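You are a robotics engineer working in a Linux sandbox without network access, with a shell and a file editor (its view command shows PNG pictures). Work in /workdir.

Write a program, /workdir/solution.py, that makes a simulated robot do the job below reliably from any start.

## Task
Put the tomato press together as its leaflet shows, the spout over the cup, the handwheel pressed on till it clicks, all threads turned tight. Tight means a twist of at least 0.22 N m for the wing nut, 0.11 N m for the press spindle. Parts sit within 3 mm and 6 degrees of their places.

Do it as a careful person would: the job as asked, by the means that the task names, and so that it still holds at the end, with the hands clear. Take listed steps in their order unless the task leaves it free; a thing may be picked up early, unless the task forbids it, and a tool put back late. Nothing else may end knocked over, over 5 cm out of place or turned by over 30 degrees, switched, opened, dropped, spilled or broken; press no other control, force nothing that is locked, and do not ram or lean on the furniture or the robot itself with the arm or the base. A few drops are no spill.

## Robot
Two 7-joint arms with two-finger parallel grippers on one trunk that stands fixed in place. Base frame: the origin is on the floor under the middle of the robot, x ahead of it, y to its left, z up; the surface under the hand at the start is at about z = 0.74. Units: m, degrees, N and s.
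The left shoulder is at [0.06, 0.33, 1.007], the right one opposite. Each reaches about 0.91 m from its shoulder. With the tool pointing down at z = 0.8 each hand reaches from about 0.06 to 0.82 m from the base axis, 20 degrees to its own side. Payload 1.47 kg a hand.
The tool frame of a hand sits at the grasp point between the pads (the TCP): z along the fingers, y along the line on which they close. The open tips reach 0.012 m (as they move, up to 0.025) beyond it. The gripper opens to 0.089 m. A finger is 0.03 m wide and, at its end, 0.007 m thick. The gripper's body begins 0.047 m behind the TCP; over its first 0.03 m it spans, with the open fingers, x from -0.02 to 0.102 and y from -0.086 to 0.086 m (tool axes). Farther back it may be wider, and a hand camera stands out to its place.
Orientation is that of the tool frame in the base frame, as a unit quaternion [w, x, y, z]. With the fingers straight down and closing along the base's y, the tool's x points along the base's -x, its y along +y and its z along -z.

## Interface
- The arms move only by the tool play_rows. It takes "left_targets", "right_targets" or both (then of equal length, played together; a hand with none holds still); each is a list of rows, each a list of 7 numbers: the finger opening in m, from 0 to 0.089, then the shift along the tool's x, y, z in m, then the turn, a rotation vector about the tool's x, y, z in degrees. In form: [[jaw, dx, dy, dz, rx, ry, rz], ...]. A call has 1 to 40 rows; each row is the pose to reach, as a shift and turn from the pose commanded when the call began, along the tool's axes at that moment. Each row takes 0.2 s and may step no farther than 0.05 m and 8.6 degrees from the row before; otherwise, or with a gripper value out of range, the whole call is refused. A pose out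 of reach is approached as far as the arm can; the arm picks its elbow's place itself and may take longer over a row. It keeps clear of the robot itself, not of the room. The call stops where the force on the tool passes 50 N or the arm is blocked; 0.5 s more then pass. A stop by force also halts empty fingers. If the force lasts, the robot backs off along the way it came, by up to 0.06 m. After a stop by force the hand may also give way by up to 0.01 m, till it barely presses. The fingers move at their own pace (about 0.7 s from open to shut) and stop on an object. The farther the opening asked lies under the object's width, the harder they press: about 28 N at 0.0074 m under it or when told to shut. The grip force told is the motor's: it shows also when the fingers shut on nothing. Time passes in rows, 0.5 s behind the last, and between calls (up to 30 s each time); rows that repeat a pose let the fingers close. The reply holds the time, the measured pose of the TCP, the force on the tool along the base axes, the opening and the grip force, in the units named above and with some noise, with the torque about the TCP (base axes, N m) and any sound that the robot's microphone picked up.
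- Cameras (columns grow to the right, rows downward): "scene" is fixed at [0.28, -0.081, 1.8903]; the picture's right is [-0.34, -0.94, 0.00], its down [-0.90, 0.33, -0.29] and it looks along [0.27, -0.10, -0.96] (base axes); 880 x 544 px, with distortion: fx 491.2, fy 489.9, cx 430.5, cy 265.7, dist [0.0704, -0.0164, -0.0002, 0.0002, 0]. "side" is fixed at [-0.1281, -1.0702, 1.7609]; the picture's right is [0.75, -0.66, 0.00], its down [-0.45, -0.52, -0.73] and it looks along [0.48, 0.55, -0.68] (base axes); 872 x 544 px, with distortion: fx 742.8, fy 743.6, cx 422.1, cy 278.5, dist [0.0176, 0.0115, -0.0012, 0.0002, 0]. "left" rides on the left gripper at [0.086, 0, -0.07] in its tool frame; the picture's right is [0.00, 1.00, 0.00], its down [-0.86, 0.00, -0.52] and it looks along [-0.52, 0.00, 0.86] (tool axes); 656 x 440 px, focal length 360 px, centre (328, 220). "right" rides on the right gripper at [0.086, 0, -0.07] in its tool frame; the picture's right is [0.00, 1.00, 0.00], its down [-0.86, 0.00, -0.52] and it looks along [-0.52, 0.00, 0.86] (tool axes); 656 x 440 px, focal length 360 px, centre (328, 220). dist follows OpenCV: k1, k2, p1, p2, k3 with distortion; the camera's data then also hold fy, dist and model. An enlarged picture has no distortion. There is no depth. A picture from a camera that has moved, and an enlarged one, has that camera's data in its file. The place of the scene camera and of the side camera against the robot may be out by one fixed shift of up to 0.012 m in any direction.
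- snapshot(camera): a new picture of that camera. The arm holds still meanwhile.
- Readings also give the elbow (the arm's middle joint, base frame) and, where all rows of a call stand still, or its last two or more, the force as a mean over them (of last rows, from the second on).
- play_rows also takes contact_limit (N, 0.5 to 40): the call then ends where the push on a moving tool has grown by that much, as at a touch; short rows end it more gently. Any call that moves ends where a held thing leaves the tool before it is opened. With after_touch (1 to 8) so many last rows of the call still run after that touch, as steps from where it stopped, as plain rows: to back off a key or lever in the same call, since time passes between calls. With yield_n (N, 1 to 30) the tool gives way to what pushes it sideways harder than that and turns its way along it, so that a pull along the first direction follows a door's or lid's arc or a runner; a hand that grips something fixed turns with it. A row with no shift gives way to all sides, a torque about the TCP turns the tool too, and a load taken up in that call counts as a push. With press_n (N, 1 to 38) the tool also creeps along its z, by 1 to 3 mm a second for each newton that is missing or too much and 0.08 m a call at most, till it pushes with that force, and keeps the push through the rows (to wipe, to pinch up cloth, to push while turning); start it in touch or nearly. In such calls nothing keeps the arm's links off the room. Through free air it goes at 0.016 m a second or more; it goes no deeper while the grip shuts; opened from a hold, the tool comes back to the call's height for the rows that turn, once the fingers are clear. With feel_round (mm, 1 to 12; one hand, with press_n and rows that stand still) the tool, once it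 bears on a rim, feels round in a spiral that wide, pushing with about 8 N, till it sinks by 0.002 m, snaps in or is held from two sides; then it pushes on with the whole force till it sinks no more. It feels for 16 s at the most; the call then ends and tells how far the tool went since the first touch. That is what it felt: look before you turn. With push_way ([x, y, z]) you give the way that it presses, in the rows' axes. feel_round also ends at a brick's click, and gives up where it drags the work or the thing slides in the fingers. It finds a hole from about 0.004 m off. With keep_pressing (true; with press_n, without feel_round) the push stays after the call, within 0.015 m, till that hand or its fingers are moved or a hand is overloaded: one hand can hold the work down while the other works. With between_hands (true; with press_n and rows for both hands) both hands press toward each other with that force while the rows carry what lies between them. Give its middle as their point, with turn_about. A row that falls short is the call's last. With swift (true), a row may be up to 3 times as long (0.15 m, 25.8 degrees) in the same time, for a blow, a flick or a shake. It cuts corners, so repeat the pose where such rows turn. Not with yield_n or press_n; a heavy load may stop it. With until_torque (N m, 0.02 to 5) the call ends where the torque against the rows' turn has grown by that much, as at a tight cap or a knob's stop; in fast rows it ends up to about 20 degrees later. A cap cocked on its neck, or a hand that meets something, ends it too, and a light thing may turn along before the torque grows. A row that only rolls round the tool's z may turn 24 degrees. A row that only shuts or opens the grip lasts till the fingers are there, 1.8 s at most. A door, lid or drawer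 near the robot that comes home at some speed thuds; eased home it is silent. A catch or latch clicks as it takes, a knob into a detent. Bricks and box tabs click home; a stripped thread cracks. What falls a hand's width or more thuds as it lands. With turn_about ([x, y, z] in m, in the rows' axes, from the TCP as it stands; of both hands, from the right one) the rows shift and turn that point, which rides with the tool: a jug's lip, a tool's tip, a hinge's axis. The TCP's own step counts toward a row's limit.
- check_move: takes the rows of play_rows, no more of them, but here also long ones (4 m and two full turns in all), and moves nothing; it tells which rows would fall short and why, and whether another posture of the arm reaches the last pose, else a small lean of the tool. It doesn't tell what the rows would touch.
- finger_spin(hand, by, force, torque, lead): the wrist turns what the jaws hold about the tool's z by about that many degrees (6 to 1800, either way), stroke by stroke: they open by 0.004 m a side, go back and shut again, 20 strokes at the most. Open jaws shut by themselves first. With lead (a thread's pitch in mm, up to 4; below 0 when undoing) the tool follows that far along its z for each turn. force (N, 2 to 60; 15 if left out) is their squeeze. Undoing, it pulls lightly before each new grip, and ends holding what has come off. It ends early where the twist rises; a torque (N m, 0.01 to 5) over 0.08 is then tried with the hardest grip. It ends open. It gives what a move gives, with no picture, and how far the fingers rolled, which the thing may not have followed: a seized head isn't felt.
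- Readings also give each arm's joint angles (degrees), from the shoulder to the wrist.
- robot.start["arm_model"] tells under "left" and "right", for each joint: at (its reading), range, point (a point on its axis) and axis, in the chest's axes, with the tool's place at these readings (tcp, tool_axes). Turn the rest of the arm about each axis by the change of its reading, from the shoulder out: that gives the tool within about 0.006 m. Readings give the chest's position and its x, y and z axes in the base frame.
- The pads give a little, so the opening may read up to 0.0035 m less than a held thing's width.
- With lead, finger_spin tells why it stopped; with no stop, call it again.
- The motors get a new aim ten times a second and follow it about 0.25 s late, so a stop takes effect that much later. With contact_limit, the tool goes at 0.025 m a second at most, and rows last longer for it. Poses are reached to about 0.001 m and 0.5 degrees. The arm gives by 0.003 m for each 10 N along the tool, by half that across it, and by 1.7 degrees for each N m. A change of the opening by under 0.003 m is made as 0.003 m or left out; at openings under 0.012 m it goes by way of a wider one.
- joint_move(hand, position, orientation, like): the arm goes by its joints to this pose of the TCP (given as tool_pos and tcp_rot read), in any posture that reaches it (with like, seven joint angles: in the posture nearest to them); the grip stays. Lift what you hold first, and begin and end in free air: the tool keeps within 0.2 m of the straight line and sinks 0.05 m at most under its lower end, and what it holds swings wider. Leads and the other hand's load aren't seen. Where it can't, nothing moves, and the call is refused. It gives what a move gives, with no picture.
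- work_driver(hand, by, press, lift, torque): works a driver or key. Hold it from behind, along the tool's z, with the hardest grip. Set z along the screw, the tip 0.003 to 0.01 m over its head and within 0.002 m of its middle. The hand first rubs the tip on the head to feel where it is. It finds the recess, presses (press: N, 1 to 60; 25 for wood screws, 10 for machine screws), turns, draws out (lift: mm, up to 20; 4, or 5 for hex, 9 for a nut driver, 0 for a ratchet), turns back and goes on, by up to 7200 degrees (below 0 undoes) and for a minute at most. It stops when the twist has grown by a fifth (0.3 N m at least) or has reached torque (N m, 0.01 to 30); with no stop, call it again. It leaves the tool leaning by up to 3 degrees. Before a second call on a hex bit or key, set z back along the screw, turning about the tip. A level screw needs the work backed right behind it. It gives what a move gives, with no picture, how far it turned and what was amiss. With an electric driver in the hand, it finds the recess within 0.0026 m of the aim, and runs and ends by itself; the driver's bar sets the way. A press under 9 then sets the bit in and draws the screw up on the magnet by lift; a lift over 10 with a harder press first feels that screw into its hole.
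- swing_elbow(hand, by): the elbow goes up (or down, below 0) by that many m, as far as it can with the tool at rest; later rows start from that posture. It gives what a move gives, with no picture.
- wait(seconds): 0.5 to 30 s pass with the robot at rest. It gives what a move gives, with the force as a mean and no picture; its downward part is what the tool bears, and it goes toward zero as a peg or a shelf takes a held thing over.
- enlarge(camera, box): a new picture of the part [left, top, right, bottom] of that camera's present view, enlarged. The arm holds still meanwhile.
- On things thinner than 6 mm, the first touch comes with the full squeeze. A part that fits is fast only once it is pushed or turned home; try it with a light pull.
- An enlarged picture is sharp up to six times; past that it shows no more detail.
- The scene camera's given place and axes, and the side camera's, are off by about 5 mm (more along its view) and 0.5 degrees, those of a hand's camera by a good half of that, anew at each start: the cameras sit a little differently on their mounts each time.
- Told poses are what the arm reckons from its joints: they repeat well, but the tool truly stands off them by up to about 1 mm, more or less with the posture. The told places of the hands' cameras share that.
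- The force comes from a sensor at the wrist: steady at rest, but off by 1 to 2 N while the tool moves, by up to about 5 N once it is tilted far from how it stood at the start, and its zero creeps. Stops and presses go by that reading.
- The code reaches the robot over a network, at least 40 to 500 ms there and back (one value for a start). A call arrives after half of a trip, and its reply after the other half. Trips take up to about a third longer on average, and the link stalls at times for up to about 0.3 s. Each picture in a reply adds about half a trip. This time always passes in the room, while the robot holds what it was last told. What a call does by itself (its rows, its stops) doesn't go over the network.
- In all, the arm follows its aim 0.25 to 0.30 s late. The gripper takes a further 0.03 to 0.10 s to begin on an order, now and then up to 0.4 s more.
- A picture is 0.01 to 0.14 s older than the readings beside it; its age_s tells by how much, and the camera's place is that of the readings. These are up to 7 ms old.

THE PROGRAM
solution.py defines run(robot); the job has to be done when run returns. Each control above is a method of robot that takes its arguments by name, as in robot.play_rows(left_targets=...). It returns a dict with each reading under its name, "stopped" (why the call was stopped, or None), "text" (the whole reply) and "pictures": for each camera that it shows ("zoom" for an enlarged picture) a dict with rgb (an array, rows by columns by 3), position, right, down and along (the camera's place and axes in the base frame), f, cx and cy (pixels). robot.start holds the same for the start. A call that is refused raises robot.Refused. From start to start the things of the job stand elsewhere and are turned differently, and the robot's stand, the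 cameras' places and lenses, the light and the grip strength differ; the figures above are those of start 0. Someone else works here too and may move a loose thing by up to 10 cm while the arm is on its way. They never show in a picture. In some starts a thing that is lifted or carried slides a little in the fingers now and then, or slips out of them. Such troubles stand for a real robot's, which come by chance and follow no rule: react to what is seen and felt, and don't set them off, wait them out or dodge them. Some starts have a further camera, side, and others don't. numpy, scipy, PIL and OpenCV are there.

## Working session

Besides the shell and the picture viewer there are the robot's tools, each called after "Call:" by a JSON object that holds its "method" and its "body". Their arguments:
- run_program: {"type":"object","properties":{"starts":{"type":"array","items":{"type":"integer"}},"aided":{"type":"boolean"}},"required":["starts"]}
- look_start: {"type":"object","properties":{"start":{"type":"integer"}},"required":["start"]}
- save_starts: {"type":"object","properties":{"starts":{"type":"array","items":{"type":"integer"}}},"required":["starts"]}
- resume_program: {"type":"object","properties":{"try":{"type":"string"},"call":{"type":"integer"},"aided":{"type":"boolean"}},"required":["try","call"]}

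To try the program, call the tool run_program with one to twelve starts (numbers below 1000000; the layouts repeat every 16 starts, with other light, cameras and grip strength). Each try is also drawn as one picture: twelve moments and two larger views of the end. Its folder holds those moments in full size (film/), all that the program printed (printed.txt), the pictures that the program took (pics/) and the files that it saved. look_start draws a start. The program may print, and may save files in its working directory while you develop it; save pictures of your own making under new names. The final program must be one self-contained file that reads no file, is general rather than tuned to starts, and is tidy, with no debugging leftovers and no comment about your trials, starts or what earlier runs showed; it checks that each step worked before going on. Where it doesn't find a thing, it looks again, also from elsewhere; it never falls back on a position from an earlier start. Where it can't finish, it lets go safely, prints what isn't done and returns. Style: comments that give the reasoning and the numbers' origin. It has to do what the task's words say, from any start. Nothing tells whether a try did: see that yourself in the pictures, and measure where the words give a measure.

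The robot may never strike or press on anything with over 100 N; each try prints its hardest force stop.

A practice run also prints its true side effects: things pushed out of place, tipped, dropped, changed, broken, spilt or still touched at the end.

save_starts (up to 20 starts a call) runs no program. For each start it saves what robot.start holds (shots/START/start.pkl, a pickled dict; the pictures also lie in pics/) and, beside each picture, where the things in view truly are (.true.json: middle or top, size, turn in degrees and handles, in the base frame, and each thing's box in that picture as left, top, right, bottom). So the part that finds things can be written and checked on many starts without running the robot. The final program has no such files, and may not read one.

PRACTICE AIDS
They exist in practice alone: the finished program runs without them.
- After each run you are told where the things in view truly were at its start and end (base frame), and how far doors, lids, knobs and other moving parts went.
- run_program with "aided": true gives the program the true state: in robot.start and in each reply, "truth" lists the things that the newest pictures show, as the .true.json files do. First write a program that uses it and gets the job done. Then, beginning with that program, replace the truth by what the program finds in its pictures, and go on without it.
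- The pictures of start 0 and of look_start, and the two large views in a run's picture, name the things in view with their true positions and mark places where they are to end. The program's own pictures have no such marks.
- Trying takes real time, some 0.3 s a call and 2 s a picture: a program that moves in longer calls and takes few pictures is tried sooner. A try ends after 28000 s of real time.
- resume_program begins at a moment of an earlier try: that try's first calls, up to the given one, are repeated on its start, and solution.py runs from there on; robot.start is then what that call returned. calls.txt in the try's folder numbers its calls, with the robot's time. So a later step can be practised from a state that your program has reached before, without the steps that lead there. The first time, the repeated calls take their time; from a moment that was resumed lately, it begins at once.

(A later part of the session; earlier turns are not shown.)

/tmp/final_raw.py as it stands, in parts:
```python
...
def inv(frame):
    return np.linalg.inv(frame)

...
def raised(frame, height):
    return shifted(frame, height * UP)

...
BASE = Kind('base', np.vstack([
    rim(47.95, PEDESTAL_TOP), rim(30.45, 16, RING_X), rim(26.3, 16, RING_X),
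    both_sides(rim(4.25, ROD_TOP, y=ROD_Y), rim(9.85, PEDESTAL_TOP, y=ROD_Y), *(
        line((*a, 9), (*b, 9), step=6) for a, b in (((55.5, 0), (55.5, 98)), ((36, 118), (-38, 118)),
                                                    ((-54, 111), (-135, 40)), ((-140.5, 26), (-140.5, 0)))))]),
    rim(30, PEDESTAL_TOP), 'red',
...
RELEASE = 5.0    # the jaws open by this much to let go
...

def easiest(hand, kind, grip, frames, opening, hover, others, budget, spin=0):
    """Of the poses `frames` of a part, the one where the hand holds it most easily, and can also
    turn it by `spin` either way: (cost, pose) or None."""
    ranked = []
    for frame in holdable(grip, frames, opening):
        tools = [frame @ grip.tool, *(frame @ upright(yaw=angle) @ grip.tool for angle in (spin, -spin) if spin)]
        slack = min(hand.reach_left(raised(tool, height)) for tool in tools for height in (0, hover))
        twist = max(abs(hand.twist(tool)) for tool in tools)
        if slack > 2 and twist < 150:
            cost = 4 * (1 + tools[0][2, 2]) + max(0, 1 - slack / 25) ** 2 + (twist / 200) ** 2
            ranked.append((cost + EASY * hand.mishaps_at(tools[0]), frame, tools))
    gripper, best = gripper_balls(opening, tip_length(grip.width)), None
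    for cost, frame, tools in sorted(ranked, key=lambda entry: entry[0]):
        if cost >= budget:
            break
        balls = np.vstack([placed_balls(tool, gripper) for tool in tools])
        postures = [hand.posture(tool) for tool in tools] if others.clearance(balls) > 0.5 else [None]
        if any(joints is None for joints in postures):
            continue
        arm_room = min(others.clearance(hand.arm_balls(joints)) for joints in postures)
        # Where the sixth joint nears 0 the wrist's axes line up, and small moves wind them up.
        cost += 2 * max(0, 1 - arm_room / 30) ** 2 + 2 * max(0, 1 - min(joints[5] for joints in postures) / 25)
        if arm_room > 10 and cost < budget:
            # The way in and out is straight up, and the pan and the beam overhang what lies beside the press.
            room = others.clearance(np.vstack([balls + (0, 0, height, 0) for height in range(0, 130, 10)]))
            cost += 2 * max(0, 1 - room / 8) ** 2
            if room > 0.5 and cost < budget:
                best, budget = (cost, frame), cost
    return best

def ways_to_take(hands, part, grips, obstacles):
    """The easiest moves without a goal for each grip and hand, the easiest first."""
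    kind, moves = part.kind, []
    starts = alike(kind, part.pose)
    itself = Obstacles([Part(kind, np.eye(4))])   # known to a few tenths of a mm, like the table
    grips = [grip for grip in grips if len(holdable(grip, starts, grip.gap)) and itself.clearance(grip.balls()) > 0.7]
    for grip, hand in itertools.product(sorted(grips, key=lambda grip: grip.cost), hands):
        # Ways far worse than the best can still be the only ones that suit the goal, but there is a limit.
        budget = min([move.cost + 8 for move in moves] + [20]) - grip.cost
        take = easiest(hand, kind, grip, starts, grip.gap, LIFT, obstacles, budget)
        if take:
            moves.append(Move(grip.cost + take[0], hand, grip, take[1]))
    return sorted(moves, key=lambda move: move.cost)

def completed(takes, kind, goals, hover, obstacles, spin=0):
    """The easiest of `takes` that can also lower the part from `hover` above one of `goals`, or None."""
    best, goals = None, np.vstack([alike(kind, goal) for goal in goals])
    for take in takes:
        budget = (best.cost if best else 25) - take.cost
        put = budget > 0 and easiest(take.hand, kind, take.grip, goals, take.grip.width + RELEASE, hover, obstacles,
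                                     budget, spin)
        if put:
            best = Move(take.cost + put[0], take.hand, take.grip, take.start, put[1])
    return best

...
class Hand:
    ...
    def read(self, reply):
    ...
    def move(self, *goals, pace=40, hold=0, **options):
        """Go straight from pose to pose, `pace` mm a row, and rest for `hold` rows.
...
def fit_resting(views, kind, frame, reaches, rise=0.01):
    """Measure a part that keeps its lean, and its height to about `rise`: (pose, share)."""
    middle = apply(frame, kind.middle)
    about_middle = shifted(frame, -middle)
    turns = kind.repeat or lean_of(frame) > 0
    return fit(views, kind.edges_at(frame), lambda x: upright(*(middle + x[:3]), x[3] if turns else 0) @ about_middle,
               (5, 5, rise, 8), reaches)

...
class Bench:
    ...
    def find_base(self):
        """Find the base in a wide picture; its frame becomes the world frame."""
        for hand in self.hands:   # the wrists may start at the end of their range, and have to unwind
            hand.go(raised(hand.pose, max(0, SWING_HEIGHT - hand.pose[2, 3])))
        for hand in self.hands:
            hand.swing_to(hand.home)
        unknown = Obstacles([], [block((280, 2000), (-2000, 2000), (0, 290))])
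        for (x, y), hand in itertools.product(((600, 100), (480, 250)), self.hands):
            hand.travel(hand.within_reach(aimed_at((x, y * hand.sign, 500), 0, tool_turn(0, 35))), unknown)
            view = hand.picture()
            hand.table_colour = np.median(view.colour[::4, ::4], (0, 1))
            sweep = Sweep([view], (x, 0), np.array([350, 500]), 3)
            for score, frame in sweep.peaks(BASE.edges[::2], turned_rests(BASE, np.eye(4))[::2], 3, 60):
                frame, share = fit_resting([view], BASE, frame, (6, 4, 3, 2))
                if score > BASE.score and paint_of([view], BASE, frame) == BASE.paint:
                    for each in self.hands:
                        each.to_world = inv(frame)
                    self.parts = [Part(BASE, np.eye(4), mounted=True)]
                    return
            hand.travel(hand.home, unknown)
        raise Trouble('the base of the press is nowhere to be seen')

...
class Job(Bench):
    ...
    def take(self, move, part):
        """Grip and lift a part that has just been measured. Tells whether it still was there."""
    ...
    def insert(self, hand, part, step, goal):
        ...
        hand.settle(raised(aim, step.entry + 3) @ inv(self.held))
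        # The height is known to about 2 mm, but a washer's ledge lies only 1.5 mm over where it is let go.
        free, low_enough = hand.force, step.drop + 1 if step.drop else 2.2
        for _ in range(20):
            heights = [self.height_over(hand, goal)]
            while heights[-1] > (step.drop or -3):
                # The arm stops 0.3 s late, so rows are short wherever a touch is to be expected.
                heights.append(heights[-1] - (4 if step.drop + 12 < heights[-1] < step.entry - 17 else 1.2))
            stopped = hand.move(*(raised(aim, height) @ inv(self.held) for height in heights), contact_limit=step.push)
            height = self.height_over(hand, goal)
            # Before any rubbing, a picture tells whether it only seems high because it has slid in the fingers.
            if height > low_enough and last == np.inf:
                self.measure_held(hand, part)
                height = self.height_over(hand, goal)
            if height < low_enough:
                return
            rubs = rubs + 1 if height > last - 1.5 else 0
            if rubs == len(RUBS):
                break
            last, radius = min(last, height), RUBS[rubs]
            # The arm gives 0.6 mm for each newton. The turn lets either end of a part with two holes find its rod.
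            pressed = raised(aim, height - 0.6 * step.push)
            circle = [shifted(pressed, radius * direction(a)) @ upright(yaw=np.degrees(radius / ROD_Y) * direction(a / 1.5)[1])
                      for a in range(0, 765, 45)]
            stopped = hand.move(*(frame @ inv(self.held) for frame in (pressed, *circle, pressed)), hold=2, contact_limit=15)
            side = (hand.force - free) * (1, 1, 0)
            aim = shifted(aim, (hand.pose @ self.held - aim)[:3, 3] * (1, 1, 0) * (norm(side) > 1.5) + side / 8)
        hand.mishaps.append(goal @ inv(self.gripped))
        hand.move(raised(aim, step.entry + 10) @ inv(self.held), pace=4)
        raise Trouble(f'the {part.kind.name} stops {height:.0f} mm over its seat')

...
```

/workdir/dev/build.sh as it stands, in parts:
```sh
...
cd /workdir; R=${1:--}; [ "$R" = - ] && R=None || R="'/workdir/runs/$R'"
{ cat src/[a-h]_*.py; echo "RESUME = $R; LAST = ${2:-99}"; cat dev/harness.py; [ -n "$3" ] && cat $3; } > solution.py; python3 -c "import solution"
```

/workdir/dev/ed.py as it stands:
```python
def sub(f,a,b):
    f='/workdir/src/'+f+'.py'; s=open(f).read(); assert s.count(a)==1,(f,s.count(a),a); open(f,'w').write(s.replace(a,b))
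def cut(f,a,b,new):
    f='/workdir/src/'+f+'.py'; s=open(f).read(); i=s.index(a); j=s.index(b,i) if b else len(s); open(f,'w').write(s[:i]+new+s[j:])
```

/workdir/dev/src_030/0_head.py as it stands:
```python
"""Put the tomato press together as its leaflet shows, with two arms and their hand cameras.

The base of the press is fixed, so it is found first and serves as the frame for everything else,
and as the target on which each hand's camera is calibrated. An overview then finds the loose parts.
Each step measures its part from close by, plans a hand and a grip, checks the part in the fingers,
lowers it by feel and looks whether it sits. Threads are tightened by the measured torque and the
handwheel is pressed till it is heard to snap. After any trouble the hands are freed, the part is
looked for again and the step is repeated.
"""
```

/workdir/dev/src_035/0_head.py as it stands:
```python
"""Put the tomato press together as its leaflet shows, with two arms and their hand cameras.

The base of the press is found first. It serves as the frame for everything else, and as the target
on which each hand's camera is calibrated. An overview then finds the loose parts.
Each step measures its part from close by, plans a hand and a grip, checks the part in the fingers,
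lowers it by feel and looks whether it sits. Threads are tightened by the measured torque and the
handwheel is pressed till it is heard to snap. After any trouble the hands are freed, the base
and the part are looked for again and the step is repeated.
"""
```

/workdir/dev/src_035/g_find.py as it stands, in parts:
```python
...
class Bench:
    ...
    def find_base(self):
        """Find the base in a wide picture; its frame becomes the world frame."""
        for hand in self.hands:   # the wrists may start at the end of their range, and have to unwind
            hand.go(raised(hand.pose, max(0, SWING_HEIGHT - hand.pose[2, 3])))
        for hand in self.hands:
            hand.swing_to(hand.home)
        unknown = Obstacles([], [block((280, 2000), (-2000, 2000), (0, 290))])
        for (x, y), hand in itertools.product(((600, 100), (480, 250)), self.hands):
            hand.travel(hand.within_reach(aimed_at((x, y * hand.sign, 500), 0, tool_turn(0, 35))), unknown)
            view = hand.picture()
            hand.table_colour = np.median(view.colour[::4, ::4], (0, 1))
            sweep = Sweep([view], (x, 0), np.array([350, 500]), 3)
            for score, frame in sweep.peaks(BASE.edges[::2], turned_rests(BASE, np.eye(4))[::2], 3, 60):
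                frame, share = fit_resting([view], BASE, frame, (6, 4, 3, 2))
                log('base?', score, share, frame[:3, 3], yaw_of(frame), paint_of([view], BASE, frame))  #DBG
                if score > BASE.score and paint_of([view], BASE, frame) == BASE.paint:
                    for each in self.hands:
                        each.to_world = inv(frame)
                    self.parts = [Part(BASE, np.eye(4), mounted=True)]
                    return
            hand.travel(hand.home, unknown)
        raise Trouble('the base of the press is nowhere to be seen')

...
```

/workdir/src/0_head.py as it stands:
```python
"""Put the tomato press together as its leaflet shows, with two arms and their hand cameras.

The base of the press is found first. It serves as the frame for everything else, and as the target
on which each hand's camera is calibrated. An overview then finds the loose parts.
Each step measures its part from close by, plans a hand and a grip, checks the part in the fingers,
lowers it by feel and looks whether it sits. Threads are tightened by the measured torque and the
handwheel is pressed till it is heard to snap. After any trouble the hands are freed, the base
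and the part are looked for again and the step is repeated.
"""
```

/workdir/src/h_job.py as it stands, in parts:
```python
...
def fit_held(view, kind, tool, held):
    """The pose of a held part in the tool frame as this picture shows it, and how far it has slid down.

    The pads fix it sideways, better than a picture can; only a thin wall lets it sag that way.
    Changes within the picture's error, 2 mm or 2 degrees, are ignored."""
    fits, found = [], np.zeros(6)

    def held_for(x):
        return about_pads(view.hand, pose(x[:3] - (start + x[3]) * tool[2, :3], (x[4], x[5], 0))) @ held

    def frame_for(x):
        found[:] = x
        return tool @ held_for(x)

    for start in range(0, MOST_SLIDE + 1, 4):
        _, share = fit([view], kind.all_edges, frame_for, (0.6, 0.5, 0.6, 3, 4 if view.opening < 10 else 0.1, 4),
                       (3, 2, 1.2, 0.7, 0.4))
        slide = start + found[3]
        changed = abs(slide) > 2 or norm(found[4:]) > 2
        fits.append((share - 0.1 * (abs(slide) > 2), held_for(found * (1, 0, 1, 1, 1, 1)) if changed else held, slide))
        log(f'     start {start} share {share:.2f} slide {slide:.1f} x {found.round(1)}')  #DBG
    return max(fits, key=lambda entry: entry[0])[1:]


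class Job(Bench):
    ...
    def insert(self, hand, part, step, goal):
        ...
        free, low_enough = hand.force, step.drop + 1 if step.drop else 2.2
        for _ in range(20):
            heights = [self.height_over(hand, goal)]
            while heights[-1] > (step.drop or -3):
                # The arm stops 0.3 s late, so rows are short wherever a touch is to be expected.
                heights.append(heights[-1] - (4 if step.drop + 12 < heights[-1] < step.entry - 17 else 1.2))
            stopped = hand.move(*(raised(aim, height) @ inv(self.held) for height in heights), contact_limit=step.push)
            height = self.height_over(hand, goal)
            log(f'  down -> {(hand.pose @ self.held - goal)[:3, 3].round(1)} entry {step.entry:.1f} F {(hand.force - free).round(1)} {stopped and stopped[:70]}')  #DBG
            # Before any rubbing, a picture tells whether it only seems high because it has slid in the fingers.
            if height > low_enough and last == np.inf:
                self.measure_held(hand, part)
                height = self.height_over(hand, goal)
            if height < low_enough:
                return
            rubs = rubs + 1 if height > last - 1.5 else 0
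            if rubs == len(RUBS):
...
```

```bash
cd /workdir/dev; cat > p.py <<'E'
from ed import *
sub('e_plan', "def easiest(hand, kind, grip, frames,", "def easiest(hand, grip, frames,")
sub('e_plan', "easiest(hand, kind, grip, starts,", "easiest(hand, grip, starts,")
sub('e_plan', """easiest(take.hand, kind, take.grip, goals, take.grip.width + RELEASE, hover, obstacles,
                                     budget, spin)""", """easiest(take.hand, take.grip, goals, take.grip.width + RELEASE, hover, obstacles, budget, spin)""")
sub('g_find', "frame, share = fit_resting([view], BASE, frame, (6, 4, 3, 2))", "frame, _ = fit_resting([view], BASE, frame, (6, 4, 3, 2))")
sub('g_find', "log('base?', score, share, ", "log('base?', score, ")
sub('h_job', "stopped = hand.move(*(raised(aim, height) @", "hand.move(*(raised(aim, height) @")
sub('h_job', "stopped = hand.move(*(frame @ inv(self.held) for", "hand.move(*(frame @ inv(self.held) for")
sub('h_job', """F {(hand.force - free).round(1)} {stopped and stopped[:70]}')""", """F {(hand.force - free).round(1)}')""")
sub('h_job', """.round(1)} {stopped and stopped[:70]}')""", """.round(1)}')""")
E
python3 p.py; grep -n 'easiest(' *.py | head; cat > final.sh <<'E'
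#!/bin/bash
# builds the final, self-contained solution.py
cd /workdir; cat src/0_head.py src/[a-h]_*.py | grep -v '#DBG' > /tmp/final_raw.py
python3 - <<'PY'
import re
s=open('/tmp/final_raw.py').read()
s=re.sub(r'\n{4,}', '\n\n\n', s)
s=re.sub(r'\n+(?=# -{20}.*\n# [A-Z])', '\n\n\n', s)
s=re.sub(r'(# -{20}-*\n)(?=@|def |class )', r'\1\n\n', s)
open('/workdir/solution.py','w').write(s.rstrip()+'\n')
PY
python3 -c "import solution"; wc -l solution.py
E
./final.sh; cd ..; grep -n -B3 -A4 '^# ------' solution.py | cut -c1-80 | head -90; awk 'length>120' solution.py | wc -l
```

```text
p.py:2:sub('e_plan', "def easiest(hand, kind, grip, frames,", "def easiest(hand, grip, frames,")
p.py:3:sub('e_plan', "easiest(hand, kind, grip, starts,", "easiest(hand, grip, starts,")
p.py:4:sub('e_plan', """easiest(take.hand, kind, take.grip, goals, take.grip.width + RELEASE, hover, obstacles,
p.py:5:                                     budget, spin)""", """easiest(take.hand, take.grip, goals, take.grip.width + RELEASE, hover, obstacles, budget, spin)""")
1918 solution.py
17-from scipy.spatial.transform import Rotation
18-
19-
20:# ---------------------------------------------------------------------------
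21-# Poses. All lengths are in mm and all angles in degrees. The frame is the ro
22-# raised to the table's nominal height, so z is the height over the table. A 
23:# ---------------------------------------------------------------------------
24-TABLE_Z = 740.0
25-UP = np.array([0.0, 0.0, 1.0])
26-
27-
--
99-    return upright(yaw=yaw) @ pose(turn=(0, -tilt, 0)) @ pose(turn=(180, 0, 0
100-
101-
102:# --------------------------------------------------------------------------
103-# The arm. Link lengths and joint ranges are those of robot.start["arm_model
104-# readings count the odd joints the other way round.
105:# --------------------------------------------------------------------------
106-SHOULDERS = {'left': np.array([60.0, 330, 267]), 'right': np.array([60.0, -3
107-JOINT_SIGNS = {'left': np.array([-1, 1, -1, 1, -1, 1, -1]), 'right': np.ones
108-JOINT_LOW = np.array([-173, -114, -173, -1, -173, -93, -173])
109-JOINT_HIGH = np.array([173, 116, 173, 179, 173, 176, 173])
--
196-                      placed_balls(wrist, np.array([(x, 0, 0, 46) for x in (
197-
198-
199:# --------------------------------------------------------------------------
200-# Vision. Bare metal mirrors the table, so colour blobs do not outline the p
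201-# A part is a list of edge samples. It is found by correlating these with th
202-# pictures rectified to each rim's height, and measured by pulling the sampl
203:# --------------------------------------------------------------------------
204-CAMERA_MOUNT = pose((86.4, 0, -69.8), (0, -31.13, 0)) @ upright(yaw=90)
205-
206-
207-def sample(image, pixels):
--
402-        return found
403-
404-
405:# --------------------------------------------------------------------------
406-# The parts, as measured in calibrated pictures of the hand cameras. Each ha
407-# middle of its underside, as it stands in the finished press.
408:# --------------------------------------------------------------------------
409-ROD_Y, ROD_TOP, PEDESTAL_TOP, BEAM_TOP, RING_X, WHEEL_TOP = 94.0, 213.7, 80.
410-
411-
412-def rim(radius, z, x=0.0, y=0.0, up=1, out=1, keep=None):
--
662-        return apply(self.pose, self.kind.middle)
663-
664-
665:# --------------------------------------------------------------------------
666-# Planning. Once the base is found, the world frame is its frame: x away fro
667-# the line of the rods.
668:# --------------------------------------------------------------------------
669-WORK_AREA = (-40, -50), np.array([420, 640])   # middle and half sizes of th
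670-LIFT = 35.0      # this much higher, the fingers are clear of the part in an
671-RELEASE = 5.0    # the jaws open by this much to let go
672-FIRST_TURN = 15  # a threaded part has to be turned at least this far either
--
880-    return min(moves, key=lambda move: move.cost + 2 * move.aside, default=N
881-
882-
883:# --------------------------------------------------------------------------
884-# One arm: its moves and its pictures.
885:# --------------------------------------------------------------------------
886-OPEN = 89.0
887-CLUTTER_TOP = 150.0   # over all that lies loose: a tube in the rack ends at
888-SWING_HEIGHT = 360.0  # a move by the joints may sink by 50 mm, and the high
889-
--
1173-        return [self.picture([*corner, *(corner + size)]) for corner in cor
1174-
1175-
1176:# -------------------------------------------------------------------------
1177-# What is where on the bench.
1178:# -------------------------------------------------------------------------
1179-TOPS = (0.0, 11.0, 21.5, BEAM_TOP)   # what a part may come to lie on: the 
1180-SURE_SHARE = 0.85                    # no wrong lie of a part has this shar
1181-
1182-
--
1494-        return False
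1495-
1496-
1497:# -------------------------------------------------------------------------
1498-# The job.
1499:# -------------------------------------------------------------------------
1500-
28
```

```bash
cd /workdir; rm -rf dev/src_037; cp -r src dev/src_037; cp solution.py dev/final_037.py; df -h /workdir | tail -1; du -sh runs
```

```text
/dev/vda        252G  7.2G   74G   9% /
5.7G	runs
```

Call:
{"method": "run_program", "body": {"starts": [122,123,124,125,126,127,128,129,130,131]}}

```text
start 122: the program ran to its end; ended at 2244 s after 1125 calls; force stops 0; side effects: none; picture: runs/037_start122/film.png
truly, at the start (base frame, m): juice cup middle [0.428, -0.014, 0.77], turned 171.0 degrees; seed sieve middle [0.561, 0.151, 0.75], turned 5.0 degrees; juice pan middle [0.706, 0.213, 0.751], turned -92.0 degrees; drain tray middle [0.51, 0.319, 0.749], turned -51.0 degrees; press basket middle [0.496, -0.24, 0.776], turned -83.0 degrees; pressing plate middle [0.891, -0.384, 0.781], turned -64.0 degrees; thrust pad middle [0.457, -0.14, 0.749], turned 21.0 degrees; spacer tube middle [0.583, -0.378, 0.814], turned -101.0 degrees; washer middle [0.515, -0.365, 0.772], turned -101.0 degrees; spacer tube middle [0.639, -0.389, 0.814], turned -101.0 degrees; washer middle [0.505, -0.418, 0.772], turned -101.0 degrees; crossbeam middle [0.779, -0.043, 0.748], turned -91.0 degrees; wing nut middle [0.725, -0.379, 0.751], turned 34.0 degrees; wing nut middle [0.73, -0.242, 0.751], turned 165.0 degrees; press spindle middle [0.613, -0.268, 0.753], turned 61.0 degrees; handwheel middle [0.912, -0.24, 0.754], turned -123.0 degrees
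truly, at the end (base frame, m): juice cup middle [0.565, -0.035, 0.782], turned 161.0 degrees; seed sieve middle [0.565, -0.035, 0.806], turned -42.0 degrees; juice pan middle [0.656, -0.035, 0.831], turned -90.0 degrees; drain tray middle [0.67, -0.035, 0.833], turned -112.0 degrees; press basket middle [0.671, -0.034, 0.864], turned -70.0 degrees; pressing plate middle [0.672, -0.034, 0.869], turned -61.0 degrees; thrust pad middle [0.672, -0.035, 0.913], turned -7.0 degrees; spacer tube middle [0.671, 0.06, 0.876], turned -36.0 degrees; washer middle [0.67, 0.059, 0.945], turned -37.0 degrees; spacer tube middle [0.67, -0.128, 0.876], turned -88.0 degrees; washer middle [0.67, -0.128, 0.945], turned -76.0 degrees; crossbeam middle [0.67, -0.035, 0.936], turned -90.0 degrees; wing nut middle [0.67, -0.129, 0.957], turned 34.0 degrees; wing nut middle [0.67, 0.059, 0.957], turned -149.0 degrees; press spindle middle [0.67, -0.035, 0.957], turned -179.0 degrees; handwheel middle [0.67, -0.035, 0.992], turned -126.0 degrees
The press is put together.

start 123: the program ran to its end; ended at 2221 s after 1088 calls; force stops 0; side effects: none; picture: runs/037_start123/film.png
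truly, at the start (base frame, m): juice cup middle [0.475, 0.159, 0.77], turned 162.0 degrees; seed sieve middle [0.52, 0.248, 0.75], turned -1.0 degrees; juice pan middle [0.702, 0.227, 0.751], turned -90.0 degrees; drain tray middle [0.477, 0.362, 0.749], turned -89.0 degrees; press basket middle [0.401, -0.123, 0.776], turned -112.0 degrees; pressing plate middle [0.845, -0.433, 0.781], turned -45.0 degrees; thrust pad middle [0.462, -0.33, 0.749], turned -109.0 degrees; spacer tube middle [0.625, -0.357, 0.814], turned -90.0 degrees; washer middle [0.555, -0.357, 0.772], turned -90.0 degrees; spacer tube middle [0.682, -0.357, 0.814], turned -90.0 degrees; washer middle [0.555, -0.411, 0.772], turned -90.0 degrees; crossbeam middle [0.802, -0.012, 0.748], turned -93.0 degrees; wing nut middle [0.534, -0.266, 0.751], turned 28.0 degrees; wing nut middle [0.726, -0.494, 0.751], turned -115.0 degrees; press spindle middle [0.604, -0.549, 0.753], turned -109.0 degrees; handwheel middle [0.914, -0.266, 0.754], turned 146.0 degrees
truly, at the end (base frame, m): juice cup middle [0.565, -0.034, 0.782], turned 136.0 degrees; seed sieve middle [0.565, -0.033, 0.806], turned 48.0 degrees; juice pan middle [0.656, -0.036, 0.831], turned -90.0 degrees; drain tray middle [0.669, -0.035, 0.833], turned -160.0 degrees; press basket middle [0.669, -0.034, 0.864], turned -128.0 degrees; pressing plate middle [0.67, -0.035, 0.869], turned -11.0 degrees; thrust pad middle [0.67, -0.034, 0.913], turned -101.0 degrees; spacer tube middle [0.669, -0.129, 0.876], turned -78.0 degrees; washer middle [0.671, 0.059, 0.945], turned -36.0 degrees; spacer tube middle [0.67, 0.059, 0.876], turned -53.0 degrees; washer middle [0.669, -0.129, 0.945], turned -68.0 degrees; crossbeam middle [0.669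, -0.034, 0.936], turned -90.0 degrees; wing nut middle [0.67, 0.059, 0.957], turned 36.0 degrees; wing nut middle [0.67, -0.129, 0.957], turned -131.0 degrees; press spindle middle [0.669, -0.034, 0.957], turned -98.0 degrees; handwheel middle [0.669, -0.034, 0.992], turned 143.0 degrees
The press is put together.

start 124: the program ran to its end; ended at 2362 s after 1009 calls; force stops 0; side effects: none; picture: runs/037_start124/film.png
truly, at the start (base frame, m): juice cup middle [0.448, 0.254, 0.77], turned -74.0 degrees; seed sieve middle [0.493, 0.364, 0.75], turned -4.0 degrees; juice pan middle [0.71, 0.369, 0.751], turned -89.0 degrees; drain tray middle [0.524, 0.546, 0.749], turned -16.0 degrees; press basket middle [0.57, -0.085, 0.776], turned -90.0 degrees; pressing plate middle [0.707, -0.083, 0.781], turned -85.0 degrees; thrust pad middle [0.572, -0.294, 0.751], turned -58.0 degrees; spacer tube middle [0.622, -0.219, 0.814], turned -113.0 degrees; washer middle [0.557, -0.192, 0.772], turned -113.0 degrees; spacer tube middle [0.674, -0.242, 0.814], turned -113.0 degrees; washer middle [0.536, -0.241, 0.772], turned -113.0 degrees; crossbeam middle [0.794, 0.055, 0.748], turned -90.0 degrees; wing nut middle [0.758, -0.227, 0.751], turned 151.0 degrees; wing nut middle [0.794, -0.302, 0.751], turned 145.0 degrees; press spindle middle [0.475, -0.009, 0.753], turned 37.0 degrees; handwheel middle [0.86, -0.182, 0.754], turned -169.0 degrees
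truly, at the end (base frame, m): juice cup middle [0.564, 0.115, 0.782], turned -100.0 degrees; seed sieve middle [0.564, 0.116, 0.806], turned -4.0 degrees; juice pan middle [0.658, 0.114, 0.831], turned -90.0 degrees; drain tray middle [0.67, 0.114, 0.833], turned 2.0 degrees; press basket middle [0.67, 0.115, 0.864], turned -78.0 degrees; pressing plate middle [0.67, 0.115, 0.869], turned -70.0 degrees; thrust pad middle [0.671, 0.115, 0.913], turned 28.0 degrees; spacer tube middle [0.67, 0.21, 0.876], turned -88.0 degrees; washer middle [0.594, 0.063, 0.753], turned 156.0 degrees; spacer tube middle [0.67, 0.022, 0.876], turned -82.0 degrees; washer middle [0.67, 0.21, 0.945], turned -96.0 degrees; crossbeam middle [0.67, 0.115, 0.936], turned -90.0 degrees; wing nut middle [0.758, -0.227, 0.751], turned 116.0 degrees; wing nut middle [0.794, -0.302, 0.751], turned 145.0 degrees; press spindle middle [0.475, -0.009, 0.753], turned 37.0 degrees; handwheel middle [0.86, -0.182, 0.754], turned -169.0 degrees
Trouble: the jaws closed to 25 mm on the washer.
Trouble: the jaws closed to 20 mm on the washer.
Trouble: the jaws closed to 20 mm on the washer.
Trouble: the jaws closed to 24 mm on the washer.
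Trouble: neither hand finds a way to take the washer.
Trouble: neither hand finds a way to take the washer.
Trouble: the jaws closed to 24 mm on the washer.
Giving up: 6 tries have failed. Not done: washer, wing nut, wing nut, spindle, handwheel.

start 125: the program ran to its end; ended at 2207 s after 1103 calls; force stops 0; side effects: none; picture: runs/037_start125/film.png
truly, at the start (base frame, m): juice cup middle [0.454, 0.195, 0.77], turned -117.0 degrees; seed sieve middle [0.555, 0.228, 0.75], turned -40.0 degrees; juice pan middle [0.733, 0.314, 0.751], turned -89.0 degrees; drain tray middle [0.515, 0.416, 0.749], turned 141.0 degrees; press basket middle [0.41, 0.037, 0.776], turned 10.0 degrees; pressing plate middle [0.919, -0.176, 0.781], turned 18.0 degrees; thrust pad middle [0.814, -0.267, 0.749], turned -107.0 degrees; spacer tube middle [0.64, -0.303, 0.814], turned -83.0 degrees; washer middle [0.57, -0.311, 0.772], turned -83.0 degrees; spacer tube middle [0.696, -0.296, 0.814], turned -83.0 degrees; washer middle [0.577, -0.364, 0.772], turned -83.0 degrees; crossbeam middle [0.802, 0.03, 0.748], turned -94.0 degrees; wing nut middle [0.545, -0.472, 0.751], turned 152.0 degrees; wing nut middle [0.647, -0.446, 0.751], turned -52.0 degrees; press spindle middle [0.681, -0.21, 0.753], turned -98.0 degrees; handwheel middle [0.466, -0.195, 0.754], turned -157.0 degrees
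truly, at the end (base frame, m): juice cup middle [0.564, 0.016, 0.782], turned -133.0 degrees; seed sieve middle [0.564, 0.016, 0.806], turned -61.0 degrees; juice pan middle [0.658, 0.016, 0.831], turned -90.0 degrees; drain tray middle [0.671, 0.015, 0.833], turned 87.0 degrees; press basket middle [0.671, 0.014, 0.864], turned 7.0 degrees; pressing plate middle [0.671, 0.015, 0.869], turned -14.0 degrees; thrust pad middle [0.671, 0.015, 0.913], turned -112.0 degrees; spacer tube middle [0.67, -0.079, 0.876], turned -52.0 degrees; washer middle [0.671, 0.109, 0.945], turned 82.0 degrees; spacer tube middle [0.671, 0.109, 0.876], turned -20.0 degrees; washer middle [0.67, -0.08, 0.945], turned -43.0 degrees; crossbeam middle [0.67, 0.015, 0.936], turned -90.0 degrees; wing nut middle [0.67, -0.079, 0.957], turned -115.0 degrees; wing nut middle [0.67, 0.109, 0.957], turned 46.0 degrees; press spindle middle [0.67, 0.015, 0.957], turned 81.0 degrees; handwheel middle [0.67, 0.015, 0.992], turned -131.0 degrees
The press is put together.

start 126: the program ran to its end; ended at 2281 s after 977 calls; force stops 0; side effects: none; picture: runs/037_start126/film.png
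truly, at the start (base frame, m): juice cup middle [0.425, 0.226, 0.77], turned -174.0 degrees; seed sieve middle [0.464, 0.104, 0.75], turned 114.0 degrees; juice pan middle [0.69, 0.499, 0.751], turned 64.0 degrees; drain tray middle [0.442, 0.378, 0.749], turned 167.0 degrees; press basket middle [0.574, -0.08, 0.776], turned -96.0 degrees; pressing plate middle [0.829, -0.099, 0.781], turned 176.0 degrees; thrust pad middle [0.482, -0.106, 0.749], turned 104.0 degrees; spacer tube middle [0.628, -0.184, 0.814], turned -86.0 degrees; washer middle [0.558, -0.189, 0.772], turned -86.0 degrees; spacer tube middle [0.685, -0.18, 0.814], turned -86.0 degrees; washer middle [0.562, -0.243, 0.772], turned -86.0 degrees; crossbeam middle [0.789, 0.173, 0.748], turned -88.0 degrees; wing nut middle [0.758, -0.343, 0.751], turned -169.0 degrees; wing nut middle [0.658, -0.32, 0.751], turned -98.0 degrees; press spindle middle [0.588, -0.375, 0.753], turned -98.0 degrees; handwheel middle [0.819, -0.226, 0.754], turned 158.0 degrees
truly, at the end (base frame, m): juice cup middle [0.563, 0.115, 0.782], turned 175.0 degrees; seed sieve middle [0.563, 0.115, 0.806], turned 100.0 degrees; juice pan middle [0.657, 0.115, 0.831], turned -90.0 degrees; drain tray middle [0.67, 0.116, 0.833], turned 96.0 degrees; press basket middle [0.671, 0.116, 0.864], turned -97.0 degrees; pressing plate middle [0.671, 0.115, 0.869], turned -166.0 degrees; thrust pad middle [0.671, 0.115, 0.913], turned 147.0 degrees; spacer tube middle [0.671, 0.021, 0.876], turned -80.0 degrees; washer middle [0.583, 0.062, 0.753], turned -166.0 degrees; spacer tube middle [0.67, 0.209, 0.876], turned -30.0 degrees; washer middle [0.67, 0.209, 0.945], turned -97.0 degrees; crossbeam middle [0.67, 0.115, 0.936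], turned -90.0 degrees; wing nut middle [0.758, -0.343, 0.751], turned -169.0 degrees; wing nut middle [0.658, -0.318, 0.751], turned -106.0 degrees; press spindle middle [0.588, -0.375, 0.753], turned -98.0 degrees; handwheel middle [0.819, -0.226, 0.754], turned 158.0 degrees
Trouble: the jaws closed to 24 mm on the washer.
Trouble: the jaws closed to 24 mm on the washer.
Trouble: the jaws closed to 23 mm on the washer.
Trouble: the jaws closed to 19 mm on the washer.
Trouble: the jaws closed to 20 mm on the washer.
Trouble: the jaws closed to 20 mm on the washer.
Trouble: the jaws closed to 20 mm on the washer.
Giving up: 6 tries have failed. Not done: washer, wing nut, wing nut, spindle, handwheel.

start 127: the program ran to its end; ended at 2334 s after 1144 calls; force stops 0; side effects: none; picture: runs/037_start127/film.png
truly, at the start (base frame, m): juice cup middle [0.479, 0.06, 0.77], turned -95.0 degrees; seed sieve middle [0.449, 0.173, 0.75], turned 52.0 degrees; juice pan middle [0.693, 0.173, 0.751], turned -96.0 degrees; drain tray middle [0.616, 0.37, 0.749], turned -2.0 degrees; press basket middle [0.414, -0.163, 0.776], turned -166.0 degrees; pressing plate middle [0.631, -0.308, 0.781], turned -2.0 degrees; thrust pad middle [0.742, -0.459, 0.749], turned 67.0 degrees; spacer tube middle [0.625, -0.425, 0.814], turned -95.0 degrees; washer middle [0.555, -0.42, 0.772], turned -95.0 degrees; spacer tube middle [0.682, -0.43, 0.814], turned -95.0 degrees; washer middle [0.55, -0.473, 0.772], turned -95.0 degrees; crossbeam middle [0.787, -0.117, 0.748], turned -99.0 degrees; wing nut middle [0.731, -0.352, 0.751], turned -11.0 degrees; wing nut middle [0.916, -0.26, 0.751], turned 7.0 degrees; press spindle middle [0.699, -0.576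, 0.753], turned -39.0 degrees; handwheel middle [0.902, -0.367, 0.754], turned -16.0 degrees
truly, at the end (base frame, m): juice cup middle [0.565, -0.084, 0.782], turned -104.0 degrees; seed sieve middle [0.565, -0.084, 0.806], turned 26.0 degrees; juice pan middle [0.657, -0.086, 0.831], turned -90.0 degrees; drain tray middle [0.67, -0.085, 0.833], turned -84.0 degrees; press basket middle [0.67, -0.084, 0.864], turned -166.0 degrees; pressing plate middle [0.671, -0.085, 0.869], turned 7.0 degrees; thrust pad middle [0.671, -0.086, 0.913], turned 55.0 degrees; spacer tube middle [0.671, 0.009, 0.876], turned -80.0 degrees; washer middle [0.671, 0.009, 0.945], turned -34.0 degrees; spacer tube middle [0.669, -0.179, 0.876], turned -69.0 degrees; washer middle [0.669, -0.178, 0.945], turned -66.0 degrees; crossbeam middle [0.67, -0.085, 0.936], turned -91.0 degrees; wing nut middle [0.67, -0.179, 0.957], turned 36.0 degrees; wing nut middle [0.67, 0.009, 0.957], turned 6.0 degrees; press spindle middle [0.67, -0.085, 0.957], turned -71.0 degrees; handwheel middle [0.67, -0.085, 0.992], turned 6.0 degrees
The press is put together.

start 128: the program ran to its end; ended at 2391 s after 1168 calls; force stops 0; side effects: none; picture: runs/037_start128/film.png
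truly, at the start (base frame, m): juice cup middle [0.377, -0.172, 0.77], turned -100.0 degrees; seed sieve middle [0.334, -0.008, 0.75], turned 148.0 degrees; juice pan middle [0.668, 0.022, 0.751], turned -88.0 degrees; drain tray middle [0.533, 0.236, 0.749], turned 77.0 degrees; press basket middle [0.52, -0.435, 0.776], turned -90.0 degrees; pressing plate middle [0.637, -0.429, 0.781], turned -88.0 degrees; thrust pad middle [0.423, -0.369, 0.749], turned -40.0 degrees; spacer tube middle [0.56, -0.547, 0.814], turned -90.0 degrees; washer middle [0.49, -0.547, 0.772], turned -90.0 degrees; spacer tube middle [0.617, -0.547, 0.814], turned -90.0 degrees; washer middle [0.49, -0.601, 0.772], turned -90.0 degrees; crossbeam middle [0.731, -0.235, 0.748], turned -86.0 degrees; wing nut middle [0.901, -0.425, 0.751], turned 175.0 degrees; wing nut middle [0.865, -0.475, 0.751], turned 166.0 degrees; press spindle middle [0.512, -0.721, 0.753], turned -140.0 degrees; handwheel middle [0.759, -0.463, 0.754], turned -101.0 degrees
truly, at the end (base frame, m): juice cup middle [0.515, -0.235, 0.782], turned -117.0 degrees; seed sieve middle [0.515, -0.235, 0.806], turned 132.0 degrees; juice pan middle [0.609, -0.236, 0.831], turned -90.0 degrees; drain tray middle [0.621, -0.235, 0.833], turned 120.0 degrees; press basket middle [0.621, -0.235, 0.864], turned -48.0 degrees; pressing plate middle [0.621, -0.236, 0.869], turned -60.0 degrees; thrust pad middle [0.621, -0.236, 0.913], turned -66.0 degrees; spacer tube middle [0.621, -0.329, 0.876], turned -68.0 degrees; washer middle [0.62, -0.141, 0.945], turned -54.0 degrees; spacer tube middle [0.621, -0.141, 0.876], turned -48.0 degrees; washer middle [0.621, -0.329, 0.945], turned -72.0 degrees; crossbeam middle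 [0.62, -0.235, 0.936], turned -90.0 degrees; wing nut middle [0.62, -0.141, 0.957], turned -130.0 degrees; wing nut middle [0.62, -0.329, 0.957], turned -114.0 degrees; press spindle middle [0.62, -0.235, 0.957], turned 127.0 degrees; handwheel middle [0.62, -0.235, 0.992], turned -83.0 degrees
The press is put together.

start 129: the program ran to its end; ended at 3383 s after 1463 calls; force stops 0; side effects: none; picture: runs/037_start129/film.png
truly, at the start (base frame, m): juice cup middle [0.408, 0.094, 0.77], turned -50.0 degrees; seed sieve middle [0.513, 0.343, 0.75], turned -124.0 degrees; juice pan middle [0.669, 0.264, 0.751], turned -89.0 degrees; drain tray middle [0.709, 0.49, 0.749], turned 25.0 degrees; press basket middle [0.564, -0.186, 0.776], turned 10.0 degrees; pressing plate middle [0.697, -0.19, 0.781], turned -80.0 degrees; thrust pad middle [0.712, -0.423, 0.749], turned -118.0 degrees; spacer tube middle [0.662, -0.294, 0.814], turned -93.0 degrees; washer middle [0.592, -0.291, 0.772], turned -93.0 degrees; spacer tube middle [0.719, -0.298, 0.814], turned -93.0 degrees; washer middle [0.589, -0.345, 0.772], turned -93.0 degrees; crossbeam middle [0.759, 0.005, 0.748], turned 91.0 degrees; wing nut middle [0.444, -0.26, 0.751], turned 19.0 degrees; wing nut middle [0.912, -0.193, 0.751], turned -151.0 degrees; press spindle middle [0.583, -0.455, 0.753], turned -79.0 degrees; handwheel middle [0.814, -0.199, 0.754], turned -91.0 degrees
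truly, at the end (base frame, m): juice cup middle [0.564, 0.016, 0.782], turned -70.0 degrees; seed sieve middle [0.564, 0.016, 0.806], turned -159.0 degrees; juice pan middle [0.657, 0.015, 0.831], turned -90.0 degrees; drain tray middle [0.669, 0.015, 0.833], turned -20.0 degrees; press basket middle [0.67, 0.017, 0.864], turned 53.0 degrees; pressing plate middle [0.67, 0.017, 0.869], turned -73.0 degrees; thrust pad middle [0.671, 0.016, 0.913], turned 177.0 degrees; spacer tube middle [0.67, 0.11, 0.876], turned -107.0 degrees; washer middle [0.669, 0.11, 0.945], turned 148.0 degrees; spacer tube middle [0.669, -0.078, 0.876], turned -87.0 degrees; washer middle [0.67, -0.078, 0.945], turned -72.0 degrees; crossbeam middle [0.67, 0.015, 0.936], turned 90.0 degrees; wing nut middle [0.67, -0.079, 0.957], turned 54.0 degrees; wing nut middle [0.67, 0.109, 0.957], turned 179.0 degrees; press spindle middle [0.67, 0.015, 0.957], turned -171.0 degrees; handwheel middle [0.67, 0.015, 0.992], turned -70.0 degrees
Trouble: the part slipped out of the left hand.
Trouble: the part slipped out of the right hand.
Trouble: the part slipped out of the right hand.
Trouble: the part slipped out of the right hand.
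Trouble: the part slipped out of the right hand.
The press is put together.

start 130: the program ran to its end; ended at 2049 s after 1067 calls; force stops 0; side effects: none; picture: runs/037_start130/film.png
truly, at the start (base frame, m): juice cup middle [0.384, -0.234, 0.77], turned -32.0 degrees; seed sieve middle [0.456, 0.059, 0.75], turned -142.0 degrees; juice pan middle [0.609, 0.039, 0.751], turned -86.0 degrees; drain tray middle [0.477, 0.261, 0.749], turned 94.0 degrees; press basket middle [0.526, -0.433, 0.776], turned -90.0 degrees; pressing plate middle [0.643, -0.436, 0.781], turned -89.0 degrees; thrust pad middle [0.407, -0.506, 0.749], turned 10.0 degrees; spacer tube middle [0.608, -0.558, 0.814], turned -80.0 degrees; washer middle [0.539, -0.57, 0.772], turned -80.0 degrees; spacer tube middle [0.664, -0.549, 0.814], turned -80.0 degrees; washer middle [0.548, -0.624, 0.772], turned -80.0 degrees; crossbeam middle [0.744, -0.281, 0.748], turned -94.0 degrees; wing nut middle [0.769, -0.457, 0.751], turned 72.0 degrees; wing nut middle [0.415, -0.597, 0.751], turned 177.0 degrees; press spindle middle [0.362, -0.334, 0.753], turned 104.0 degrees; handwheel middle [0.905, -0.504, 0.754], turned 138.0 degrees
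truly, at the end (base frame, m): juice cup middle [0.515, -0.235, 0.782], turned -31.0 degrees; seed sieve middle [0.515, -0.235, 0.806], turned -159.0 degrees; juice pan middle [0.608, -0.234, 0.831], turned -90.0 degrees; drain tray middle [0.62, -0.235, 0.833], turned -47.0 degrees; press basket middle [0.62, -0.235, 0.864], turned -52.0 degrees; pressing plate middle [0.621, -0.235, 0.869], turned -64.0 degrees; thrust pad middle [0.621, -0.236, 0.913], turned 6.0 degrees; spacer tube middle [0.62, -0.329, 0.876], turned -57.0 degrees; washer middle [0.62, -0.141, 0.945], turned -56.0 degrees; spacer tube middle [0.621, -0.141, 0.876], turned -50.0 degrees; washer middle [0.621, -0.329, 0.945], turned -70.0 degrees; crossbeam middle [0.62, -0.235, 0.936], turned -90.0 degrees; wing nut middle [0.62, -0.141, 0.957], turned 52.0 degrees; wing nut middle [0.62, -0.329, 0.957], turned -146.0 degrees; press spindle middle [0.62, -0.235, 0.957], turned -138.0 degrees; handwheel middle [0.62, -0.235, 0.992], turned 138.0 degrees
The press is put together.

start 131: the program ran to its end; ended at 2448 s after 1158 calls; force stops 0; side effects: none; picture: runs/037_start131/film.png
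truly, at the start (base frame, m): juice cup middle [0.449, -0.041, 0.77], turned -151.0 degrees; seed sieve middle [0.472, 0.054, 0.75], turned -93.0 degrees; juice pan middle [0.713, 0.177, 0.751], turned -89.0 degrees; drain tray middle [0.651, 0.387, 0.749], turned -57.0 degrees; press basket middle [0.423, -0.273, 0.776], turned -168.0 degrees; pressing plate middle [0.778, -0.296, 0.781], turned -88.0 degrees; thrust pad middle [0.608, -0.351, 0.749], turned 37.0 degrees; spacer tube middle [0.628, -0.406, 0.814], turned -92.0 degrees; washer middle [0.558, -0.404, 0.772], turned -92.0 degrees; spacer tube middle [0.685, -0.407, 0.814], turned -92.0 degrees; washer middle [0.556, -0.458, 0.772], turned -92.0 degrees; crossbeam middle [0.791, -0.067, 0.748], turned -85.0 degrees; wing nut middle [0.665, -0.292, 0.751], turned 105.0 degrees; wing nut middle [0.653, -0.567, 0.751], turned -116.0 degrees; press spindle middle [0.786, -0.481, 0.753], turned -160.0 degrees; handwheel middle [0.86, -0.435, 0.754], turned 21.0 degrees
truly, at the end (base frame, m): juice cup middle [0.563, -0.086, 0.782], turned -151.0 degrees; seed sieve middle [0.563, -0.086, 0.806], turned -69.0 degrees; juice pan middle [0.657, -0.084, 0.831], turned -90.0 degrees; drain tray middle [0.669, -0.085, 0.833], turned -43.0 degrees; press basket middle [0.67, -0.084, 0.864], turned -155.0 degrees; pressing plate middle [0.67, -0.085, 0.869], turned -81.0 degrees; thrust pad middle [0.671, -0.086, 0.913], turned -65.0 degrees; spacer tube middle [0.669, 0.009, 0.876], turned -79.0 degrees; washer middle [0.67, 0.009, 0.945], turned -78.0 degrees; spacer tube middle [0.67, -0.179, 0.876], turned -64.0 degrees; washer middle [0.67, -0.179, 0.945], turned -61.0 degrees; crossbeam middle [0.67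, -0.085, 0.936], turned -90.0 degrees; wing nut middle [0.67, 0.009, 0.957], turned -114.0 degrees; wing nut middle [0.67, -0.179, 0.957], turned -150.0 degrees; press spindle middle [0.67, -0.085, 0.957], turned -61.0 degrees; handwheel middle [0.67, -0.085, 0.992], turned 42.0 degrees
The press is put together.
```

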